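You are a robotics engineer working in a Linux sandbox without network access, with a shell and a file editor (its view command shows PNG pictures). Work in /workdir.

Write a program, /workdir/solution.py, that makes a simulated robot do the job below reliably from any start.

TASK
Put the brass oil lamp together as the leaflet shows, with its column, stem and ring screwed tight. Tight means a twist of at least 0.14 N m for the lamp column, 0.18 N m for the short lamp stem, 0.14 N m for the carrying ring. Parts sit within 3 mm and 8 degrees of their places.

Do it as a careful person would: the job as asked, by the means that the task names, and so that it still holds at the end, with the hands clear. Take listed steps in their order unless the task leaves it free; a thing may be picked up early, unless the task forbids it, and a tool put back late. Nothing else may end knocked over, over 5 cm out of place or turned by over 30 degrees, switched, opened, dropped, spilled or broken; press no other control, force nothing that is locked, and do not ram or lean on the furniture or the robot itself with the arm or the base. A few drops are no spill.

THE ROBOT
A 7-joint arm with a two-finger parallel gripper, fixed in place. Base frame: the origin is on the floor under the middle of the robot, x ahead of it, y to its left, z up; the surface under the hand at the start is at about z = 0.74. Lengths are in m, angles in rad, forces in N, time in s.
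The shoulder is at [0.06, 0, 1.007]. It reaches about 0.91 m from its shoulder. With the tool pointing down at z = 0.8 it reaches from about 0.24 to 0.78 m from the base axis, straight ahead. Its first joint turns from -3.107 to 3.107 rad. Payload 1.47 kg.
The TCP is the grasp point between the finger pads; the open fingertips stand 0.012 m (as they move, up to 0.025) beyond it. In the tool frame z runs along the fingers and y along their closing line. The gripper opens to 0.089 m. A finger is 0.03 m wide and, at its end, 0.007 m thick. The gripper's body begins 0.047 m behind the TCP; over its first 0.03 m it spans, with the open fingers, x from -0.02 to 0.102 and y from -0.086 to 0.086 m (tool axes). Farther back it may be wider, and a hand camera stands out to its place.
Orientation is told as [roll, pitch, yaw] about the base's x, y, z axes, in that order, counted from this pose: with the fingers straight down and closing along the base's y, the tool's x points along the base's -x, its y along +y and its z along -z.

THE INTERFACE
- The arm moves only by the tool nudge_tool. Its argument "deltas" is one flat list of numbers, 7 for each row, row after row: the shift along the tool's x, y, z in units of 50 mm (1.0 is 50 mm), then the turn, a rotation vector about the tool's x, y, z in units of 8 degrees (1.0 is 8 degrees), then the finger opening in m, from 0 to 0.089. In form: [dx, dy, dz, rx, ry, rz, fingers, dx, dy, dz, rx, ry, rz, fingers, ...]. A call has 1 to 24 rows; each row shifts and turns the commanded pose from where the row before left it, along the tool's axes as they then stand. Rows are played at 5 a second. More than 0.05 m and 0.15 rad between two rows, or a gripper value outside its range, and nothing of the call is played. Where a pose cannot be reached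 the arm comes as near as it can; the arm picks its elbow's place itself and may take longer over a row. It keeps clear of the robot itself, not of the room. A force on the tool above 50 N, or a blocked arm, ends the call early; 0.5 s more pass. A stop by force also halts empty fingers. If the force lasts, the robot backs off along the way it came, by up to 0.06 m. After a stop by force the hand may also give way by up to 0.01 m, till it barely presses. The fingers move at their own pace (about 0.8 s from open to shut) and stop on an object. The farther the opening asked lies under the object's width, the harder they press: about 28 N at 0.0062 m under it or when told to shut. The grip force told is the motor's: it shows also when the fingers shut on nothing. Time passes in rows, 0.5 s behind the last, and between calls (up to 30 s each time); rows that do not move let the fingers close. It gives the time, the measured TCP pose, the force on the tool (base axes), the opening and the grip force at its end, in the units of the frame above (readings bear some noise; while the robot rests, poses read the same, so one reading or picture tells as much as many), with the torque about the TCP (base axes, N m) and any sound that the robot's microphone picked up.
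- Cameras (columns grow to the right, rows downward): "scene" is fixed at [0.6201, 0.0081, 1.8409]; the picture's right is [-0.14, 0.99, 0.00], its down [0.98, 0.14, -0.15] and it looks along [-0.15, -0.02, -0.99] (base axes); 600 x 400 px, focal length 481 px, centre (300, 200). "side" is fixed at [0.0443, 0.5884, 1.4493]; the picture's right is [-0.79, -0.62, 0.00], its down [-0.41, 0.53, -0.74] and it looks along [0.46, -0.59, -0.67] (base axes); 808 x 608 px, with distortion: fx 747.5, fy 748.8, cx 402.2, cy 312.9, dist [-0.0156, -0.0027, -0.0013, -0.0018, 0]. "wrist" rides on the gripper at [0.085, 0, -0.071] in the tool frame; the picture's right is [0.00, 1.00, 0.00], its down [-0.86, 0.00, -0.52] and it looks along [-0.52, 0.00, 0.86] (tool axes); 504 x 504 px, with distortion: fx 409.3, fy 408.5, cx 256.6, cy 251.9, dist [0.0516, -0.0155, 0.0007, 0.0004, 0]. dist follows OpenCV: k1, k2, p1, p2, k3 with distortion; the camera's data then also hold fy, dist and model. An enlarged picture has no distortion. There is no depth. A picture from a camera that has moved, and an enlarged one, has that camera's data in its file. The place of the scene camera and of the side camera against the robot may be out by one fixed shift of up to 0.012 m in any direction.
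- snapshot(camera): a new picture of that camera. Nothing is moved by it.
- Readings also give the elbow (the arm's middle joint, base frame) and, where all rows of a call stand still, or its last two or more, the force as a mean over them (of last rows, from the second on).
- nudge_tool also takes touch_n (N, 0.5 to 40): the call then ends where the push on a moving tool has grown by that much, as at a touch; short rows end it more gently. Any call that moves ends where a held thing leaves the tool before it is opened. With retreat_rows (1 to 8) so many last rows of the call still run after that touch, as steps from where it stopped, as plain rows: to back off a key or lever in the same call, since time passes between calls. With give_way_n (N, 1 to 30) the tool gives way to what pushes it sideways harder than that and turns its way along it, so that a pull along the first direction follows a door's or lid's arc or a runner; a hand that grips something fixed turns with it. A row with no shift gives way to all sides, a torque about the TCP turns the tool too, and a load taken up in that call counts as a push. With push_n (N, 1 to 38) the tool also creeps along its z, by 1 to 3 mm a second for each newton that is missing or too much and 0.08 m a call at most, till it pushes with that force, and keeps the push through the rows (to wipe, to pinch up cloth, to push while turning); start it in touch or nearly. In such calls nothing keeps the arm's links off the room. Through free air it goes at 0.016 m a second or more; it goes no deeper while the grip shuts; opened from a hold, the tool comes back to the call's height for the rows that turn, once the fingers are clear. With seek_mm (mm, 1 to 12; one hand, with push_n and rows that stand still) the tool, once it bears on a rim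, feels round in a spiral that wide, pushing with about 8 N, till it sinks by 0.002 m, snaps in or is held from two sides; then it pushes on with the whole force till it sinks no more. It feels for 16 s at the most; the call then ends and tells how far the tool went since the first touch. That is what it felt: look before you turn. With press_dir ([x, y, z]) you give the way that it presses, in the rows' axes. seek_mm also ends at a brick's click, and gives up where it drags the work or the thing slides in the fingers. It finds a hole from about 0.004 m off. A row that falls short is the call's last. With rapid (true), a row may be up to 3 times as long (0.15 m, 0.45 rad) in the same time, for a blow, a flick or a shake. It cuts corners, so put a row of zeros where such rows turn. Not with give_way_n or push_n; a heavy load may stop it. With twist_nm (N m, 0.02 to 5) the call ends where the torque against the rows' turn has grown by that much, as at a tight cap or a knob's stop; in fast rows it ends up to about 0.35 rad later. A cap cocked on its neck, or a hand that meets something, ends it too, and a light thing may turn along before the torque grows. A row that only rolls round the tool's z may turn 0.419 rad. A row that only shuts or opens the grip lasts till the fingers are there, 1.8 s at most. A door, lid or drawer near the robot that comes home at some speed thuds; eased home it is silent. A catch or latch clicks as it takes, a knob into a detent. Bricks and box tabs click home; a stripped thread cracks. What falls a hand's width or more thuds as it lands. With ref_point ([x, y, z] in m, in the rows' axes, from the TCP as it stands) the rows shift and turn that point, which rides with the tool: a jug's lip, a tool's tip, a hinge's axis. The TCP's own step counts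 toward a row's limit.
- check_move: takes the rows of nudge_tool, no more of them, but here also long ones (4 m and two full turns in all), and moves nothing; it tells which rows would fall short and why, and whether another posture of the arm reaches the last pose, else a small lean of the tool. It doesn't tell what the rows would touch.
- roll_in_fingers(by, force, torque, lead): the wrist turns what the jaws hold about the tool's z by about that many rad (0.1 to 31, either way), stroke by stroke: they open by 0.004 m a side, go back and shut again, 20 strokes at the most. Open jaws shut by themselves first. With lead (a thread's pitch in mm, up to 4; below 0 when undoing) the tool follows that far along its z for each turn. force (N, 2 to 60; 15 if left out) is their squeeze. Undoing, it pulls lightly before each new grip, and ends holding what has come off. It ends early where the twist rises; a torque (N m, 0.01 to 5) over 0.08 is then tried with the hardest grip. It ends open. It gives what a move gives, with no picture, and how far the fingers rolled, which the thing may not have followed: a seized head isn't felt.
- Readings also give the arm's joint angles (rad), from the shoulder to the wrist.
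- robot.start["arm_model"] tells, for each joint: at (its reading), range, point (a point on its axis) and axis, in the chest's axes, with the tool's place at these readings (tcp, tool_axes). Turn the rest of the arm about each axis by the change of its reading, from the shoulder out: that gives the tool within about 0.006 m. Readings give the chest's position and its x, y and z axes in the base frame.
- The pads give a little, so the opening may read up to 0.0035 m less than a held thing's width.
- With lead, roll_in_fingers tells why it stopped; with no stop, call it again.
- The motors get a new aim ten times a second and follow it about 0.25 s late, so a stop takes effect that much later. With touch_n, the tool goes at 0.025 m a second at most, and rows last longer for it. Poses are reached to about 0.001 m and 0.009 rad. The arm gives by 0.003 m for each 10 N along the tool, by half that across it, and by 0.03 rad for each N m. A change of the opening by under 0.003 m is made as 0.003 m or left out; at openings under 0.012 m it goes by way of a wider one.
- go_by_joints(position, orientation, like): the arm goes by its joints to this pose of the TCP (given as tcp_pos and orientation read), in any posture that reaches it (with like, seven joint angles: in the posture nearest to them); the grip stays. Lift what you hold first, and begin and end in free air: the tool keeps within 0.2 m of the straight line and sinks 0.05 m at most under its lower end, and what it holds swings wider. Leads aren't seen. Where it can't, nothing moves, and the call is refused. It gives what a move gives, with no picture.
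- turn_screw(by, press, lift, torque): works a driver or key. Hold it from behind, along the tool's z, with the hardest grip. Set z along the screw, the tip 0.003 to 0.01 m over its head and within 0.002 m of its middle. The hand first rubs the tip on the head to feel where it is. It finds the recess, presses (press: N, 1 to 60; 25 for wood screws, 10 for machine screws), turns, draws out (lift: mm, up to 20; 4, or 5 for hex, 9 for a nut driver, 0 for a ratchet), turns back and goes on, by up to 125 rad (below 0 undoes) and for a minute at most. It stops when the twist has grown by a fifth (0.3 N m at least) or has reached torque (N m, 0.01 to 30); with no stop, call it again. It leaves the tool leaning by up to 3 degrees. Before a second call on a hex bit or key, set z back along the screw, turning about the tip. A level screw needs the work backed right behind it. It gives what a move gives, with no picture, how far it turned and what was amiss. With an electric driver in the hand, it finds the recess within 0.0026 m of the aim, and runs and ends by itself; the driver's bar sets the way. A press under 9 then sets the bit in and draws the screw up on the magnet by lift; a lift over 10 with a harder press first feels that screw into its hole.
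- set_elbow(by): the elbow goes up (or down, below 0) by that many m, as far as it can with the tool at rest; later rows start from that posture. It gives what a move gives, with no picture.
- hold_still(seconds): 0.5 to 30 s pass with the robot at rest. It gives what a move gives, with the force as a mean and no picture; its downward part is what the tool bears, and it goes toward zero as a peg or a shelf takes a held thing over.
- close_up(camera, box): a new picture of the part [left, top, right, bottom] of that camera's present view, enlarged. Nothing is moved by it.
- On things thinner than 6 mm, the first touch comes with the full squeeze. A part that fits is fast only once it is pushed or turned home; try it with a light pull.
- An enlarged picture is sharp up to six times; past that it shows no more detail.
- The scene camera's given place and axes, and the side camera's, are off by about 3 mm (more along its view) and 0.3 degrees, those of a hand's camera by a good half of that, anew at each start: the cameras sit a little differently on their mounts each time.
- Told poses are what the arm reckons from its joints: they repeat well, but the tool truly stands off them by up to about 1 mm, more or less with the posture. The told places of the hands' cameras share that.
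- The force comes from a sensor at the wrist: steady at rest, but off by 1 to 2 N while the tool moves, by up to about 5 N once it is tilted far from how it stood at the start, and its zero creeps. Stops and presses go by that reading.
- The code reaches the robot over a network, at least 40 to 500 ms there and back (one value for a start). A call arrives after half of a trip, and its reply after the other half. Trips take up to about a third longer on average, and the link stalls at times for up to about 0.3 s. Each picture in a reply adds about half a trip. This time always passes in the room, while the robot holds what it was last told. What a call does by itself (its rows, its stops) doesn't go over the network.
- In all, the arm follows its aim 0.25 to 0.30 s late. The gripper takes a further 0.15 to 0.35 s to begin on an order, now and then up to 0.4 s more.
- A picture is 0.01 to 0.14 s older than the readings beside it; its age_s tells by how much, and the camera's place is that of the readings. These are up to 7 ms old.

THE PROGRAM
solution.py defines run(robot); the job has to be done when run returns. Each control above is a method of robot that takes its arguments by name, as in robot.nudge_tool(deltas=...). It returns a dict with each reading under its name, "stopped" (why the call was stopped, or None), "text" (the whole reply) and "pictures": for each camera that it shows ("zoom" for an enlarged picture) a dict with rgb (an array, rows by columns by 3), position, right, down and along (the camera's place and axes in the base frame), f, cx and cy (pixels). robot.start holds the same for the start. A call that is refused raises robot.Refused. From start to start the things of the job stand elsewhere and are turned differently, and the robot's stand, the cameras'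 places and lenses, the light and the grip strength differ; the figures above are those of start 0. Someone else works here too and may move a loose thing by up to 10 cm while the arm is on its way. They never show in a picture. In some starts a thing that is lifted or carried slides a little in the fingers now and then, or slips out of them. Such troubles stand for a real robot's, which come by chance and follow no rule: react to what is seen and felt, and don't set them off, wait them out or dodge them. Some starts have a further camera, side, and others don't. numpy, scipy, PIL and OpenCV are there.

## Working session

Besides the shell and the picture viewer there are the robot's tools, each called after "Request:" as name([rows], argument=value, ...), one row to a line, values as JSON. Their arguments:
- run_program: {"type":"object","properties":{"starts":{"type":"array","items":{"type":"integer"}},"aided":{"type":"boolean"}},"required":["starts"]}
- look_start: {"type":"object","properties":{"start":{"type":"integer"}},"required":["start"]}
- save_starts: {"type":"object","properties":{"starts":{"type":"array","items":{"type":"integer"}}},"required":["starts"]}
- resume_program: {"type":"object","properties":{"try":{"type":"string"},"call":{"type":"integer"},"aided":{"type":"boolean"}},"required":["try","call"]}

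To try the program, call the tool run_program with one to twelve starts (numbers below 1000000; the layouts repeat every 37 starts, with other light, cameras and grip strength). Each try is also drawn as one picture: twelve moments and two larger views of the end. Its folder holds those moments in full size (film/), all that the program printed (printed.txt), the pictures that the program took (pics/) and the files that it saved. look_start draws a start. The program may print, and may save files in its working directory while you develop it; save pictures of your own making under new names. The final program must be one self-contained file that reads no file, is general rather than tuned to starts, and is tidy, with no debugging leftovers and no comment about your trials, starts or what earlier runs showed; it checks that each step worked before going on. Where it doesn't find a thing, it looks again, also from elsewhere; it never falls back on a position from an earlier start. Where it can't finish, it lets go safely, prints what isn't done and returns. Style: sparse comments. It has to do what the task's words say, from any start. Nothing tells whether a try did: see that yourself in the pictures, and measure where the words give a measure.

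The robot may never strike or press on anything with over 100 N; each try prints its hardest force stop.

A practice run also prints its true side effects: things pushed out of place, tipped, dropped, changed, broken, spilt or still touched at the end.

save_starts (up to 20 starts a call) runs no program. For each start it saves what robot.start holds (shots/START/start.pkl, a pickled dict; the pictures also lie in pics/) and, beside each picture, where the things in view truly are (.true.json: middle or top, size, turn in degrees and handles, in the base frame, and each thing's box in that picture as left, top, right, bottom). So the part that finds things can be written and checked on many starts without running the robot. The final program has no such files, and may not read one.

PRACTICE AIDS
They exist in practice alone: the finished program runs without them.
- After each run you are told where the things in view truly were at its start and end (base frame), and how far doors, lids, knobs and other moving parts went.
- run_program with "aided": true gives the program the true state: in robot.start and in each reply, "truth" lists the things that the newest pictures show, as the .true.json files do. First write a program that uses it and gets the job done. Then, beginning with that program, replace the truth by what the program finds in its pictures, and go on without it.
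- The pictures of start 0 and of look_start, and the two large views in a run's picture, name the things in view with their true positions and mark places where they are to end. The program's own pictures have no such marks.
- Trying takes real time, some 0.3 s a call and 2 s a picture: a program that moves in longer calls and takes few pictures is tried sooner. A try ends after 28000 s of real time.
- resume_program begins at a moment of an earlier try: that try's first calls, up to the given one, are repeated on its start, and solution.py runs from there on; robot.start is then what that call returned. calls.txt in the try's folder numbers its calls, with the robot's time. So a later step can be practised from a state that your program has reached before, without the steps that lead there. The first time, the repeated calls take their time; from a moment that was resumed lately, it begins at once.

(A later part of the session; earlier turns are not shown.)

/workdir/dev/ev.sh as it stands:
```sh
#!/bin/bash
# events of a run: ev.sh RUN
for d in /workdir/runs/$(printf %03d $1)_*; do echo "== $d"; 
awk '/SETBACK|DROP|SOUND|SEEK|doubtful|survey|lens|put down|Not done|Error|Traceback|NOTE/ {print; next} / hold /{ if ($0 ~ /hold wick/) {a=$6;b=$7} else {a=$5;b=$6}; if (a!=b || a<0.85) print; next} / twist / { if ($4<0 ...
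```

```bash
cd /workdir && dev/ev.sh 62 | grep -av "twist\|NOTE table\|NOTE posture\|lens\|NOTE refused\|NOTE tipped" | cut -c1-200; grep -a "pick ring\|shut 0.02[01]" runs/062*/trace.txt | cut -c1-200; ls runs/062_start22/film
```

```text
== /workdir/runs/062_start20
 14.6 c17 survey; missing [] #1
 159.5 c90 NOTE tight column True 0.189 0 [0.24] 
 250.7 c148 SEEK 19.37 -0.63 [0.296 0.135 -0.63] stopped in row 2: it sank and bears again, or is held from two sides; the commanded pose is now the measured one 
 284.5 c172 hold stem 0.4343 0.8515 [-3.167 0.163 -0.885] [0.398 1.187 1.897] 0.0257 #27
 284.5 c172 SETBACK the stem has shifted in the fingers 
 286.9 c175 hold stem 0.8471 0.8471 [0.029 -0.005 -0.002] [0.002 0.012 0.009] 0.0257 #28
 289.9 c178 hold stem 0.8329 0.8329 [-0.018 -0.008 0.014] [0.01 -0.018 0.044] 0.0257 #29
 377.8 c219 NOTE tight stem True 0.243 -0.01 [0.22 0.23 0.23 0.24 0.29 0.3 0.35] 
 523.5 c300 NOTE tight ring True 0.243 0 [0.11 0.13 0.18 0.17 0.19 0.2 0.2 0.2 0.23 0.27 0.3 0.32] 
 681.8 c406 put down wick holder [0.307 0.464 0.759] 
 709.0 c423 put down wick holder [0.306 0.464 0.759] 
 736.5 c440 put down wick holder [0.307 0.463 0.759] 
 764.6 c457 put down wick holder [0.306 0.464 0.759] 
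 792.7 c474 put down wick holder [0.307 0.464 0.759] 
 821.5 c491 put down wick holder [0.306 0.464 0.759] 
 850.0 c508 put down wick holder [0.307 0.465 0.759] 
 876.7 c525 put down wick holder [0.306 0.464 0.759] 
 903.7 c542 put down wick holder [0.306 0.463 0.759] 
1015.5 c620 SETBACK the shade has shifted in the fingers 
1046.7 c644 NOTE inspect [] 
== /workdir/runs/062_start22
 12.3 c17 survey; missing [] #1
 57.0 c37 NOTE vet ring [0.491 -0.504 0.755] 6.108 6.108 
 99.2 c59 SEEK 8.043 -0.2239 [-1.859 1.132 -0.224] stopped in row 2: it sank and bears again, or is held from two sides; the commanded pose is now the measured one 
 170.6 c95 NOTE tight column True 0.189 -0.01 [0.14 0.17 0.19 0.2 0.23] 
 197.7 c113 hold font 0.5793 0.8878 [0.145 -0.147 0.098] [2.532 0.214 7.453] 0.0168 #13
 222.0 c125 SEEK 52.23 -1.622 [-1.16 0.614 -1.622] stopped in row 2: it sank and bears again, or is held from two sides; the commanded pose is now the measured one 
 278.9 c169 DROP time_s: 278.9
 278.9 c169 SETBACK the stem slipped out of the fingers 
 289.9 c181 survey; missing ['stem'] #27
 302.0 c184 doubtful [] #28
 304.7 c186 doubtful [] #29
 307.8 c188 doubtful [] #30
 309.7 c190 doubtful [] #31
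 313.0 c192 doubtful [] #32
 315.4 c194 doubtful [] #33
 317.4 c196 doubtful [('wick block', 0.51, array([0.54 , 0.079, 0.75])), ('wick block', 0.46, array([0.542, 0.077, 0.75]))] #34
 320.3 c198 doubtful [] #35
 322.4 c200 doubtful [] #36
 324.4 c202 doubtful [] #37
 327.9 c204 doubtful [] #38
 331.2 c206 doubtful [('stem', 0.66, array([0.366, -0.265, 0.755]))] #39
 360.8 c224 put down stem [0.492 -0.27 0.754] 
 386.6 c243 hold stem 0.7352 0.8242 [0.913 -0.201 0.291] [-0.068 -0.579 2.484] 0.0261 #46
 388.8 c246 hold stem 0.8163 0.8163 [0.017 -0.022 0.01] [-0.007 0.072 0.09] 0.0261 #47
 397.2 c250 SEEK 7.84 -0.5452 [1.164 -0.656 -0.545] stopped in row 2: it sank and bears again, or is held from two sides; the commanded pose is now the measured one 
 463.5 c284 NOTE tight stem True 0.243 -0.01 [0.23 0.29 0.28 0.36] 
 497.2 c305 put down ring [0.506 -0.278 0.748] 
 540.5 c331 SEEK 6.537 -2.58 [-4.015 1.953 -2.58] stopped in row 2: it sank and bears again, or is held from two sides; the commanded pose is now the measured one 
 653.9 c394 NOTE tight ring True 0.243 0.01 [0.12 0.13 0.15 0.14 0.16 0.16 0.1 0.12 0.15 0.12 0.15 0.16 0.19 0.19 0.25 0.27 0.28] 
 732.4 c458 doubtful [('wick block', 0.6, array([0.541, 0.078, 0.749])), ('wick block', 0.54, array([0.541, 0.078, 0.749]))] #74
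 759.9 c477 SEEK 7.642 -1.257 [0.248 -1.485 -1.257] stopped in row 2: it sank and bears again, or is held from two sides; the commanded pose is now the measured one 
 785.3 c497 put down wick holder [0.563 -0.089 0.759] 
 824.1 c524 SEEK 9.69 -0.5122 [-1.299 -4.555 -0.512] stopped in row 2: it sank and bears again, or is held from two sides; the commanded pose is now the measured one 
 891.8 c581 SETBACK the shade has shifted in the fingers 
 936.1 c612 NOTE inspect [] 
== /workdir/runs/062_start44
 16.8 c17 survey; missing [] #1
 66.4 c37 NOTE vet ring [0.87 0.095 0.749] inf inf 
 71.8 c38 NOTE ways [[-0.087, -0.069, 0.133, 0.0], [-0.088, -0.051, 0.141, 0.0], [-0.102, -0.022, 0.103, 0.0], [-0.108, -0.051, 0.074, 0.0]] 
 75.2 c39 NOTE drag ring [0.874 0.111 0.762] [-0.069 0.133 0.] 31.91 
 90.4 c45 doubtful [('ring', 0.08, array([0.801, 0.228, 0.749])), ('ring', 0.79, array([0.836, 0.169, 0.75]))] #4
 93.2 c48 NOTE vet ring [0.836 0.169 0.749] 5.786 4.802 
 99.3 c51 NOTE vet ring [0.836 0.169 0.749] 7.061 6.182 
 219.6 c111 NOTE tight column True 0.189 0.01 [0.14 0.16 0.18 0.19 0.22 0.23] 
 277.6 c141 SEEK 53.18 -0.5192 [-0.491 -0.323 -0.519] stopped in row 2: it sank and bears again, or is held from two sides; the commanded pose is now the measured one 
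 333.1 c174 SEEK 19.05 -0.6443 [-0.647 0.967 -0.644] stopped in row 2: it sank and bears again, or is held from two sides; the commanded pose is now the measured one 
 468.1 c245 NOTE tight stem True 0.243 -0.01 [0.07 0.1 0.14 0.18 0.22 0.24 0.28 0.3 0.31] 
 506.1 c266 put down ring [0.542 0.278 0.748] 
 643.8 c341 NOTE tight ring True 0.243 0 [0.14 0.16 0.19 0.19 0.2 0.22 0.23 0.27 0.33] 
 817.6 c459 SEEK 8.885 -0.01393 [1.407 -2.15 -0.014] stopped in row 2: it sank and bears again, or is held from two sides; the commanded pose is now the measured one 
 938.4 c540 NOTE inspect [] 
== /workdir/runs/062_start48
 16.6 c17 survey; missing [] #1
 61.4 c34 SETBACK the foot was not seen from all round 
 65.3 c37 doubtful [('foot', 0.03, array([0.402, -0.221, 0.763])), ('foot', 0.9, array([0.466, -0.173, 0.763]))] #3
 102.0 c54 doubtful [('ring', 0.4, array([0.59 , -0.419, 0.748])), ('ring', 0.7, array([0.596, -0.42 , 0.761]))] #5
 102.0 c55 NOTE vet ring [0.583 -0.412 0.759] 3.591 3.591 
 116.0 c58 NOTE vet ring [0.583 -0.411 0.76] 3.525 3.525 
 239.9 c115 NOTE tight column True 0.189 0 [0.19 0.2 0.23] 
 291.2 c144 SEEK 53.53 -0.4687 [-0.001 -0.981 -0.469] stopped in row 2: it sank and bears again, or is held from two sides; the commanded pose is now the measured one 
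 340.4 c173 SEEK 19.75 -0.3483 [0.458 0.434 -0.348] stopped in row 2: it sank and bears again, or is held from two sides; the commanded pose is now the measured one 
 462.4 c236 NOTE tight stem True 0.243 -0.01 [0.22 0.22 0.35] 
 508.4 c257 put down ring [0.464 0.028 0.748] 
 648.6 c331 NOTE tight ring True 0.243 -0.01 [0.15 0.17 0.19 0.2 0.22 0.23 0.18 0.39] 
 684.8 c352 put down wick holder [0.359 0.251 0.759] 
 837.6 c449 DROP time_s: 837.6
 837.6 c449 SETBACK the wick holder slipped out of the fingers 
 849.6 c460 survey; missing [] #72
1008.2 c561 NOTE inspect [] 
== /workdir/runs/062_start59
 19.1 c17 survey; missing [] #1
 72.9 c37 NOTE vet ring [0.491 -0.503 0.756] 5.429 5.429 
 123.7 c59 SEEK 8.281 0.1755 [0.319 -0.18 0.175] stopped in row 2: it sank and bears again, or is held from two sides; the commanded pose is now the measured one 
 202.3 c93 NOTE tight column True 0.189 -0.01 [0.2 0.22 0.24] 
 234.3 c111 hold font 0.6263 0.9251 [0.81 -0.228 -0.234] [2.15 -0.107 5.742] 0.0168 #13
 256.9 c123 SEEK 53.19 -0.8337 [-0.775 0.255 -0.834] stopped in row 2: it sank and bears again, or is held from two sides; the commanded pose is now the measured one 
 340.6 c175 SETBACK the stem has shifted in the fingers 
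 361.0 c185 SEEK 7.433 -0.3138 [0.298 -0.338 -0.314] stopped in row 2: it sank and bears again, or is held from two sides; the commanded pose is now the measured one 
 438.1 c219 NOTE tight stem True 0.243 -0.01 [0.24 0.22 0.22 0.33] 
 480.0 c240 put down ring [0.506 -0.279 0.749] 
 526.8 c266 SEEK 7.749 -0.4808 [0.141 0.038 -0.481] stopped in row 2: it sank and bears again, or is held from two sides; the commanded pose is now the measured one 
 643.7 c322 NOTE tight ring True 0.243 -0.01 [0.11 0.15 0.13 0.17 0.17 0.18 0.2 0.2 0.19 0.26 0.31] 
 693.1 c349 SEEK 9.184 -0.509 [-0.887 -0.992 -0.509] stopped in row 2: it sank and bears again, or is held from two sides; the commanded pose is now the measured one 
 742.9 c377 SEEK 10.21 0.2013 [-0.781 -1.454 0.201] stopped in row 2: it sank and bears again, or is held from two sides; the commanded pose is now the measured one 
 850.6 c445 doubtful [('shade', 0.46, array([0.384, -0.384, 0.793])), ('shade', 0.87, array([0.379, -0.38 , 0.793]))] #71
 982.3 c518 NOTE inspect [] 
runs/062_start20/trace.txt: 395.9 c231 pick ring 0.9875 [ 0.092 -1.359 -1.354] lean 6.196 [0.008 0.005] 0.0475 [0.002 0.941 0.002 1.051 0.077 1.23  1.054] #33
runs/062_start22/trace.txt: 481.2 c296 pick ring 0.8444 [ 0.992  0.162 -0.678] lean 16.67 [-0.011  0.004] 0.0218 [-1.025  1.11   0.094  0.702  0.147  1.513 -1.038] #51
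runs/062_start22/trace.txt: 487.7 c299 shut 0.0212 27.6 [ 0.3 -0.3  0.1] [ 0.504  0.585 -0.353] 
runs/062_start22/trace.txt: 507.5 c314 pick ring 0.8961 [-0.667  0.898 -0.897] lean 2.776 [-0.008  0.005] 0.0475 [-0.812  0.393  0.281  1.998 -0.141  0.819 -2.71 ] #54
runs/062_start44/trace.txt: 486.4 c257 pick ring 0.8895 [-0.791  0.671 -0.436] lean 38.44 [-0.011  0.004] 0.0218 [-0.038  1.045  0.271  1.11   0.497  0.641 -1.618] #36
runs/062_start44/trace.txt: 493.2 c260 shut 0.0213 27.6 [-0.6 -0.2  0. ] [-0.217 -0.43  -0.732] 
runs/062_start44/trace.txt: 519.0 c275 pick ring 0.9409 [-0.38   0.216 -0.02 ] lean 7.204 [-0.008  0.005] 0.0475 [ 0.559  0.394 -0.016  2.023 -0.089  0.618  0.386] #39
runs/062_start48/trace.txt: 489.9 c248 pick ring 0.9121 [ 0.072 -0.23   0.634] lean 4.439 [-0.008  0.007] 0.0218 [-0.654  0.648 -0.044  1.546 -0.002  0.873  2.4  ] #37
runs/062_start48/trace.txt: 524.2 c266 pick ring 0.9076 [-0.056 -0.184  0.593] lean 8.238 [-0.011  0.005] 0.0475 [ 0.141 -0.035 -0.073  2.632  0.005  0.4    0.019] #40
runs/062_start59/trace.txt: 461.2 c231 pick ring 0.9563 [-0.408 -0.158 -0.857] lean 17.23 [0.011 0.004] 0.0475 [-1.002  0.773  0.075  1.384  0.3    0.932  1.881] #34
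runs/062_start59/trace.txt: 495.2 c249 pick ring 0.9374 [ 0.276  0.083 -0.347] lean 7.616 [-0.011  0.005] 0.0475 [-0.56   0.3    0.01   2.171 -0.07   0.541  0.396] #37
00_0s.png
01_46s.png
02_77s.png
03_121s.png
04_173s.png
05_222s.png
06_315s.png
07_394s.png
08_546s.png
09_749s.png
10_831s.png
11_936s.png
```

```bash
cd /workdir; ls; wc -l src/*.py; awk '$1>600&&$1<980' runs/062_start20/trace.txt | grep -av "twist\|NOTE table\|NOTE posture\|lens\|NOTE tipped" | cut -c1-200 | head -150
```

```text
__pycache__
dev
pics
runs
shots
solution.py
src
start0
view
   349 src/a_geom.py
   172 src/b_vision.py
   153 src/c_find.py
   383 src/d_arm.py
   161 src/e_plan.py
   882 src/f_job.py
  2100 total
 603.2 c358 -- 
 604.6 c361 track 0.8618 [ 0.419 -0.799 -0.   ] 
 604.6 c361 font turned 0.8346 0.09885 0 
 604.6 c361 ring turned 1 0.2976 0 
 604.6 c361 sits wick holder 0.9394 [ 0.129  0.158 -0.136] [-0.201 -0.279 -0.001] #52
 604.6 c361 -- 
 611.6 c364 locate wick holder 0.8717 [0.48  0.516 0.758] 0.00968 #53
 611.6 c364 plan wick holder 1.332 9 
 619.0 c368 pick wick holder 0.9284 [-0.081  0.203 -0.447] lean 0.215 [0.004 0.008] 0.015 [ 0.878  0.822  0.026  1.239 -0.024  1.082  1.429] #54
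 625.1 c371 shut 0.0148 27.1 [-0.1  0.2 -0.1] [-0.757 -0.712 -0.016] 
 627.1 c373 hold wick holder 0.924 0.924 [-0.633  0.129  0.157] [ 0.513 -0.305 -0.003] 0.0148 #55
 627.1 c373 -- 
 634.4 c378 hold wick holder 0.9706 0.9706 [-0.205 -0.011  0.22 ] [0.155 0.014 0.001] 0.0148 #56
 636.8 c381 hold wick holder 0.9588 0.9588 [-0.103 -0.039  0.116] [0.141 0.101 0.   ] 0.0148 #57
 636.8 c381 target 0.8628 [ 0.263 -1.363 -1.127] [ 0.033  0.13  -0.015] [ 0.565  0.511  0.007  1.485 -0.003  1.161  1.485] #58
 644.2 c384 sink False 0.5593 [-1.1 -0.5  3.1] [ 0.05 -0.04 -0.01] 
 649.7 c387 -- 
 651.3 c390 track 0.8609 [ 0.299 -0.229 -0.   ] 
 651.3 c390 font turned 0.8042 0.0659 0 
 651.3 c390 ring turned 0.9633 -0.05416 0 
 651.3 c390 sits wick holder 0.9378 [-0.665  0.684  0.259] [0.341 0.039 0.001] #59
 651.3 c390 -- 
 656.6 c394 locate wick holder 0.8792 [0.404 0.646 0.758] 0.008827 #60
 656.6 c394 plan wick holder 2.306 13 
 662.9 c397 pick wick holder 0.8825 [-0.56   0.407 -2.52 ] lean 9.883 [0.004 0.008] 0.015 [ 1.035  0.897  0.049  1.166  0.007  0.913 -0.253] #61
 670.3 c400 shut 0.0148 26.9 [ 0.   0.  -0.1] [ 0.405  0.163 -0.374] 
 672.2 c402 hold wick holder 0.9279 0.9279 [-0.003  0.127 -0.285] [-0.094 -0.05  -0.018] 0.0148 #62
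 672.2 c402 -- 
 681.8 c406 stopped: stopped in row 10: the force on the tool changed by as much as was asked; the commanded po [ 0.1 -0.3  0.3] [ 0.    0.02 -0.02] 
 681.8 c406 put down wick holder [0.307 0.464 0.759] 
 686.4 c409 -- 
 688.2 c412 locate wick holder 0.9495 [0.306 0.464 0.758] 0.02835 #63
 688.2 c412 plan wick holder inf 0 
 688.2 c412 plan wick holder 1.263 13 
 694.8 c415 pick wick holder 0.9567 [ 0.201 -0.253 -0.955] lean 0.1117 [0.    0.014] 0.015 [ 1.038  0.374  0.047  2.002 -0.026  0.764 -2.299] #64
 701.1 c418 shut 0.0144 27.4 [-0.2  0.  -0.1] [ 0.171 -0.732 -0.022] 
 703.0 c420 hold wick holder 0.9355 0.9355 [-0.35   0.026  0.309] [-0.399 -0.262 -0.003] 0.0144 #65
 703.0 c420 -- 
 709.0 c423 stopped: stopped in row 10: the force on the tool changed by as much as was asked; the commanded po [0.  0.1 0.5] [-0.04 -0.02  0.  ] 
 709.0 c423 put down wick holder [0.306 0.464 0.759] 
 713.8 c426 -- 
 715.8 c429 locate wick holder 0.9278 [0.306 0.463 0.758] 0.02959 #66
 715.8 c429 plan wick holder inf 0 
 715.8 c429 plan wick holder 1.304 13 
 722.6 c432 pick wick holder 0.9827 [ 0.221  0.233 -0.914] lean 0.1785 [0.    0.014] 0.015 [ 1.121  0.368 -0.038  2.009  0.016  0.763 -1.801] #67
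 728.5 c435 shut 0.0144 26.3 [ 0.3 -0.2  0.4] [-0.35   0.084  0.032] 
 730.5 c437 hold wick holder 0.9546 0.9546 [-0.147  0.088  0.213] [ 0.088 -0.118 -0.001] 0.0144 #68
 730.5 c437 -- 
 736.5 c440 stopped: stopped in row 10: the force on the tool changed by as much as was asked; the commanded po [ 0.4 -0.4  0.8] [0.02 0.07 0.  ] 
 736.5 c440 put down wick holder [0.307 0.463 0.759] 
 741.2 c443 -- 
 743.0 c446 locate wick holder 0.9623 [0.307 0.464 0.759] 0.02772 #69
 743.0 c446 plan wick holder inf 0 
 743.0 c446 plan wick holder 1.276 13 
 750.6 c449 pick wick holder 0.975 [ 0.248  0.073 -1.247] lean 0.1594 [0.    0.014] 0.015 [ 1.044  0.372  0.04   2.004 -0.024  0.766 -1.251] #70
 756.6 c452 shut 0.0144 27.3 [ 0.2 -0.1  0.1] [-0.765 -0.534 -0.758] 
 758.6 c454 hold wick holder 0.9567 0.9567 [-0.036  0.097  0.36 ] [-0.175 -0.173 -0.001] 0.0144 #71
 758.6 c454 -- 
 764.6 c457 stopped: stopped in row 10: the force on the tool changed by as much as was asked; the commanded po [ 0.3 -0.2  0.3] [-0.02  0.04 -0.01] 
 764.6 c457 put down wick holder [0.306 0.464 0.759] 
 769.2 c460 -- 
 771.1 c463 locate wick holder 0.9496 [0.306 0.464 0.759] 0.01662 #72
 771.1 c463 plan wick holder inf 0 
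 771.1 c463 plan wick holder 1.268 13 
 778.3 c466 pick wick holder 0.9137 [-0.014 -0.201 -1.012] lean 0.2907 [0.    0.014] 0.015 [ 1.103  0.375 -0.019  1.997  0.003  0.773 -0.745] #73
 784.8 c469 shut 0.0144 26.9 [-0.2  0.   0.1] [ 0.27  -0.322 -0.088] 
 786.8 c471 hold wick holder 0.9461 0.9461 [-0.148  0.091  0.408] [-0.08  -0.209 -0.001] 0.0144 #74
 786.8 c471 -- 
 792.7 c474 stopped: stopped in row 10: the force on the tool changed by as much as was asked; the commanded po [0.2 0.1 0.3] [-0.07  0.04  0.  ] 
 792.7 c474 put down wick holder [0.307 0.464 0.759] 
 797.5 c477 -- 
 799.4 c480 locate wick holder 0.9366 [0.307 0.464 0.758] 0.01388 #75
 799.4 c480 plan wick holder inf 0 
 799.4 c480 plan wick holder 1.304 13 
 807.3 c483 pick wick holder 0.9147 [ 0.3  -0.34 -0.94] lean 0.07948 [0.    0.014] 0.015 [ 1.066  0.374  0.017  2.    -0.007  0.768  0.038] #76
 813.3 c486 shut 0.0148 26.8 [ 0.  -0.2  0.4] [-0.031 -0.453 -0.842] 
 815.3 c488 hold wick holder 0.9545 0.9545 [0.055 0.035 0.643] [-0.157 -0.196  0.   ] 0.0148 #77
 815.3 c488 -- 
 821.5 c491 stopped: stopped in row 10: the force on the tool changed by as much as was asked; the commanded po [ 0.  -0.2  0.5] [-0.02  0.    0.  ] 
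 821.5 c491 put down wick holder [0.306 0.464 0.759] 
 826.1 c494 -- 
 828.5 c497 locate wick holder 0.9125 [0.306 0.464 0.758] 0.01368 #78
 828.5 c497 plan wick holder inf 0 
 828.5 c497 plan wick holder 1.348 13 
 836.1 c500 pick wick holder 0.9418 [ 0.175 -0.422 -1.394] lean 0.1713 [0.    0.014] 0.015 [ 1.075  0.372  0.009  2.004 -0.007  0.766  0.564] #79
 842.2 c503 shut 0.0148 27.1 [ 0.4 -0.2  0.2] [-0.433 -0.723  0.405] 
 844.2 c505 hold wick holder 0.9447 0.9447 [-0.178  0.146  0.221] [-0.009 -0.16  -0.   ] 0.0148 #80
 844.2 c505 -- 
 850.0 c508 stopped: stopped in row 10: the force on the tool changed by as much as was asked; the commanded po [ 0.3 -0.2  0.4] [-0.03  0.05 -0.01] 
 850.0 c508 put down wick holder [0.307 0.465 0.759] 
 854.8 c511 -- 
 856.7 c514 locate wick holder 0.9512 [0.307 0.465 0.759] 0.004071 #81
 856.7 c514 plan wick holder inf 0 
 856.7 c514 plan wick holder 1.211 13 
 863.0 c517 pick wick holder 0.9101 [-0.299 -0.435 -0.732] lean 0.2094 [0.    0.014] 0.015 [ 1.031  0.379  0.052  1.991 -0.021  0.773  1.361] #82
 869.1 c520 shut 0.0144 27 [-0.1  0.   0.6] [0.616 0.459 0.22 ] 
 871.1 c522 hold wick holder 0.9833 0.9833 [0.074 0.078 0.669] [ 0.091 -0.173 -0.   ] 0.0144 #83
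 871.1 c522 -- 
 876.7 c525 stopped: stopped in row 9: the force on the tool changed by as much as was asked; the commanded pos [-0.2 -0.3  0.3] [-0.01  0.    0.  ] 
 876.7 c525 put down wick holder [0.306 0.464 0.759] 
 881.3 c528 -- 
 883.2 c531 locate wick holder 0.9467 [0.307 0.464 0.758] 0.007328 #84
 883.2 c531 plan wick holder inf 0 
 883.2 c531 plan wick holder 1.24 13 
 889.5 c534 pick wick holder 0.9133 [-0.501 -0.581 -1.663] lean 0.193 [0.    0.014] 0.015 [1.075 0.379 0.005 1.993 0.    0.773 1.868] #85
 895.7 c537 shut 0.0144 26.5 [ 0.4 -0.2 -0.2] [0.959 0.9   0.472] 
 897.7 c539 hold wick holder 0.9605 0.9605 [-0.096  0.052  0.251] [-0.37  -0.157 -0.001] 0.0144 #86
 897.7 c539 -- 
 903.7 c542 stopped: stopped in row 10: the force on the tool changed by as much as was asked; the commanded po [ 0.3 -0.4  0.5] [0.02 0.04 0.  ] 
 903.7 c542 put down wick holder [0.306 0.463 0.759] 
 908.2 c545 -- 
 909.9 c548 locate wick holder 0.9545 [0.307 0.463 0.759] 0.01397 #87
 909.9 c548 plan wick holder 3.275 13 
 916.6 c551 pick wick holder 0.9582 [-0.428  0.273 -0.603] lean 30 [0.008 0.005] 0.015 [ 0.934  0.456 -0.105  1.899  0.668  1.025  0.939] #88
 922.9 c554 shut 0.0148 26.6 [-0.1 -0.1  0.2] [-0.7    0.291 -0.224] 
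 924.8 c556 hold wick holder 0.9156 0.9156 [0.208 0.095 0.566] [ 0.082  0.053 -0.05 ] 0.0148 #89
 924.8 c556 -- 
 933.9 c562 hold wick holder 0.9349 0.9349 [-0.06   0.007  0.127] [ 0.024 -0.196 -0.014] 0.0148 #90
 936.4 c565 hold wick holder 0.8982 0.8982 [-0.025 -0.013  0.069] [-0.034  0.03   0.018] 0.0148 #91
 936.4 c565 target 0.9249 [ 0.187 -0.681 -1.236] [-0.013  0.077 -0.194] [0.436 0.789 0.11  1.122 0.473 1.178 1.588] #92
 944.4 c568 sink False -0.07523 [ 0.2 -0.3  0.8] [-0.02  0.05  0.  ] 
 949.0 c571 -- 
 950.6 c574 track 0.8731 [ 0.332 -0.246 -0.   ] 
 950.6 c574 font turned 0.7919 0.007361 0 
 950.6 c574 ring turned 0.962 -2.401 0 
 950.6 c574 sits wick holder 0.8627 [-0.04   0.331 -0.122] [ 0.128 -0.288 -0.002] #93
 950.6 c574 -- 
 955.5 c577 locate shade 0.9915 [0.564 0.191 0.792] 0.1842 #94
 955.5 c577 plan shade 0.1347 0 
 959.7 c580 pick shade 0.9823 [ 0.241  0.364 -0.251] lean 0.2697 [0.    0.014] 0.056 [ 0.36   0.321  0.005  1.885 -0.007  0.935 -0.209] #95
 966.0 c583 shut 0.0554 26.9 [ 0.3 -0.2 -0.1] [-0.047  0.224 -0.247] 
 968.0 c585 hold shade 0.9853 0.9853 [ 0.382  0.6   -0.577] [-0.182 -0.395  0.058] 0.0554 #96
 968.0 c585 -- 
 971.8 c589 hold shade 0.959 0.959 [-0.195  0.116  0.266] [-0.036  0.412  0.034] 0.0554 #97
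 974.2 c592 hold shade 0.9633 0.9633 [-0.098 -0.026  0.195] [0.048 0.195 0.015] 0.0554 #98
 974.2 c592 target 0.9166 [ 0.204 -1.011 -1.391] [-0.084  0.024 -0.141] [0.595 0.684 0.01  1.08  0.    1.363 0.983] #99
```

```bash
cd /workdir; cat src/e_plan.py
```

```text
# ---------------------------------------------------------------- choosing grasps

# For each part: the middle of a grip (its y is the closing line), its width, its number of turns about z, its price.
SIDEWAYS = turn(90 * DEG * X)
GRIPS = {
    'foot': [(shift(29 * MM * Z), 36, 24, 0)],
    'column': [(shift(32 * MM * Z), 35, 36, 0)],
    'font': [(shift(28 * MM * Z), 80, 2, 0), (shift(31.5 * MM * Z), 17, 24, 0.3)],
    'lid': [(shift(17 * MM * Z), 24, 24, 0)],
    'stem': [(shift(26 * MM * Z), 27, 36, 0), (shift(31 * MM * Z) @ SIDEWAYS, 62, 2, 2)],
    'ring': [(shift(42 * MM * Z) @ SIDEWAYS @ turn(90 * DEG * Z), 47.5, 2, 0),
             (shift(42 * MM * Z) @ SIDEWAYS, 47.5, 12, 2), (shift(33 * MM * Z) @ SIDEWAYS, 66, 2, 2),
             (shift(7.5 * MM * Z), 21.8, 24, 2.5)],
    'wick holder': [(shift(20.5 * MM * Z), 15, 24, 0)],
    'shade': [(shift(78 * MM * Z) @ turn(90 * DEG * Z), 56, 2, 0), (shift(82 * MM * Z), 2, 2, 3)],
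    'flat shade': [(shift(57 * MM * Z) @ turn(90 * DEG * Z), 54.3, 2, 0)],
}
# Where on the pad the middle of the grip lies: across it, and behind the tip.
PAD_PLACES = [*itertools.product((0, -4, 4, -8, 8, -11, 11), (3.5, 5, 6.5, 8, 11, 14)),
              (-12.5, 2.5), (12.5, 2.5), (-14, 1), (14, 1)]
PAD_PLACES = sorted(((x * MM, d * MM, 8 / min(d, 15 - abs(x)) - 0.7) for x, d in PAD_PLACES),
                    key=lambda place: place[2] + 20 * abs(place[0]))
BACK_OFF = 0.05


class Grasp:
    """G is the tool's pose in the part's frame, pad the grip's place on the pads, and q the arm's posture."""

    def __init__(self, G, width, opening, pad, q):
        self.G, self.width, self.opening, self.pad, self.q = G, width, opening, pad, q
        self.shut, self.open = hand_boxes(width), hand_boxes(opening)

    def suits(self, thing):
        points = apply(inverse(self.G), thing.shape.points)
        checks = [(self.shut[:4], 0, -0.4), (self.shut[4:], 0, 1.5)] + [(self.open, d, 2) for d in (0, 0.012, 0.025)]
        return all(box_distance(boxes, points + back * Z, 3 * MM) > least * MM for boxes, back, least in checks)

    def gap(self, T, obstacles, enough):
        """The clearance of the hand as it shuts at T, and on its way there or back."""
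        gap = obstacles.hand_gap(T, self.shut)
        for back in (0, 0.012, 0.03, BACK_OFF):
            if gap >= enough:
                gap = min(gap, obstacles.hand_gap(T @ shift(-back * Z), self.open))
        return gap


def tightness(gap):
    return 150 * max(0.007 - gap, 0)


def lean(T):
    return np.arccos(np.clip(-T[..., 2, 2], -1, 1))


def grasps(arm, thing, obstacles, shallow=False):
    """Yields the ways to take a thing, the easiest first: cost, and grasps that differ only on the pads."""
    pad_places = [place for place in PAD_PLACES if place[1] > 3 * MM or shallow or thing.flat]
    ways = []
    for middle, width, spins, price in GRIPS['flat shade' if thing.flat else thing.kind]:
        for spin, pitch in itertools.product(circle(spins), circle(36)):
            G = middle @ turn(spin * Z) @ turn(pitch * Y) @ DOWN
            T = thing.T @ G
            if lean(T) < 63 * DEG and abs(T[2, 1]) < 0.45:
                ways.append((G, width * MM, price + 0.6 * lean(T) + 4 * abs(T[2, 1])))
                if price > 1 and 0.04 < abs(T[2, 1]) < 0.2:
                    lower_pad = apply(T, -np.sign(T[2, 1]) * width / 2 * MM * Y)
                    levelled = about(lower_pad, swung(T[:3, 1], unit(T[:3, 1] * [1, 1, 0]))) @ T
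                    ways.append((inverse(thing.T) @ levelled, width * MM, ways[-1][2] + 0.2))
    if not ways:
        return
    goals = [thing.T @ G @ shift(-0.02 * Z) for G, _, _ in ways]
    for cost, i, q in arm.reachable(goals, [way[2] for way in ways], obstacles):
        G, width, _ = ways[i]
        found = []
        for (x, depth, price), spare in itertools.product(pad_places, (0.015, 0.008)):
            if len(found) > 7 or (found and found[-1][1].pad == (x, depth)):
                continue
            shifted = G @ shift((-x, 0, depth - fingertip(width)))
            room = apply(thing.T @ shifted, box_corners(hand_boxes(width)[:2]))[..., 2].min() - TABLE
            if room < (0.3 if thing.flat else 1.0) * MM:
                continue
            grasp = Grasp(shifted, width, min(width + spare, OPEN), (x, depth), q)
            gap = grasp.gap(thing.T @ grasp.G, obstacles, 2.5 * MM)
            if gap >= 2.5 * MM and grasp.suits(thing):
                found.append((price + tightness(gap + 2 * MM) + 40 * (0.015 - spare), grasp))
        if found:
            yield cost, found


def grasp_cost(arm, thing, obstacles):
    return min([cost + min(price for price, _ in choices)
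                for cost, choices in itertools.islice(grasps(arm, thing, obstacles), 6)], default=np.inf)


class Seat:
    """Where a part is let go (T); how far above that it first meets what takes it, and how far it may fall."""

    def __init__(self, T, entry, fall=0.0, price=0.0):
        self.T, self.entry, self.fall, self.price = T, entry, fall, price
        self.q = None

    def above(self, height):
        return shift(height * Z) @ self.T


HOVER = 0.012
STANDOFF = 0.04


def best_placing(arm, choices, seats, obstacles, limit=np.inf):
    """The cheapest way to bring the thing to one of the seats with one of these grasps: cost, grasp, seat."""
    goals = np.array([seat.above(seat.entry) @ choices[0][1].G for seat in seats])
    prices = np.where(lean(goals) < 100 * DEG, [seat.price for seat in seats] + 0.5 * lean(goals), np.inf)
    best = (limit, None, None)
    for cost, i, q in arm.reachable(goals, prices, obstacles, 0.02 + seats[0].entry / 2):
        seat = seats[i]
        if cost + min(price for price, _ in choices) >= best[0]:
            break
        for price, grasp in choices:
            if cost + price >= best[0]:
                continue
            low = seat.above(seat.fall) @ grasp.G
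            gap = grasp.gap(low, obstacles, 1.5 * MM)
            for height in np.arange(0.012, seat.entry + STANDOFF, 0.012):
                if gap >= 1.5 * MM:
                    gap = min(gap, obstacles.hand_gap(shift(height * Z) @ low, grasp.shut))
            ends = [low, seat.above(seat.entry + STANDOFF) @ grasp.G, low @ shift(-BACK_OFF * Z)]
            if gap >= 1.5 * MM and cost + price + tightness(gap) < best[0] and arm.follows(q, ends, obstacles):
                best = (cost + price + tightness(gap), grasp, seat)
                seat.q = q
    return best


def plan(arm, thing, seats, tried=(), shallow=False):
    """A grasp that brings the thing to one of the seats, or None. Grasps like those tried before cost more."""
    obstacles = arm.obstacles(thing)
    best, weighed, rivals = (np.inf, None, None), {}, 0
    for cost, choices in itertools.islice(grasps(arm, thing, obstacles, shallow), 150 if seats else 0):
        if cost + 0.8 > best[0] or rivals > 12:
            break
        rivals += best[1] is not None
        first = choices[0][1]
        T = thing.T @ first.G
        cost += sum(1.5 * (np.linalg.norm(rotvec(inverse(T) @ old)) < 0.3) for old in tried)
        if not arm.follows(first.q, [T, T @ shift(-BACK_OFF * Z), shift(0.04 * Z) @ T], obstacles):
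            continue
        fresh = []
        for price, grasp in choices:
            key = (grasp.opening, *np.round(grasp.G[2 if thing.kind in ROUND else slice(3)], 3).ravel())
            if cost + price < weighed.get(key, np.inf):
                weighed[key] = cost + price
                fresh.append((price, grasp))
        if fresh:
            price, grasp, seat = best_placing(arm, fresh, seats, obstacles, best[0] - cost)
            if grasp:
                best = (cost + price, grasp, seat)
    trace('plan', thing.kind, best[0], rivals)  #DBG
    if best[1]: best[1].seat = best[2]  #DBG
    return best[1]
```

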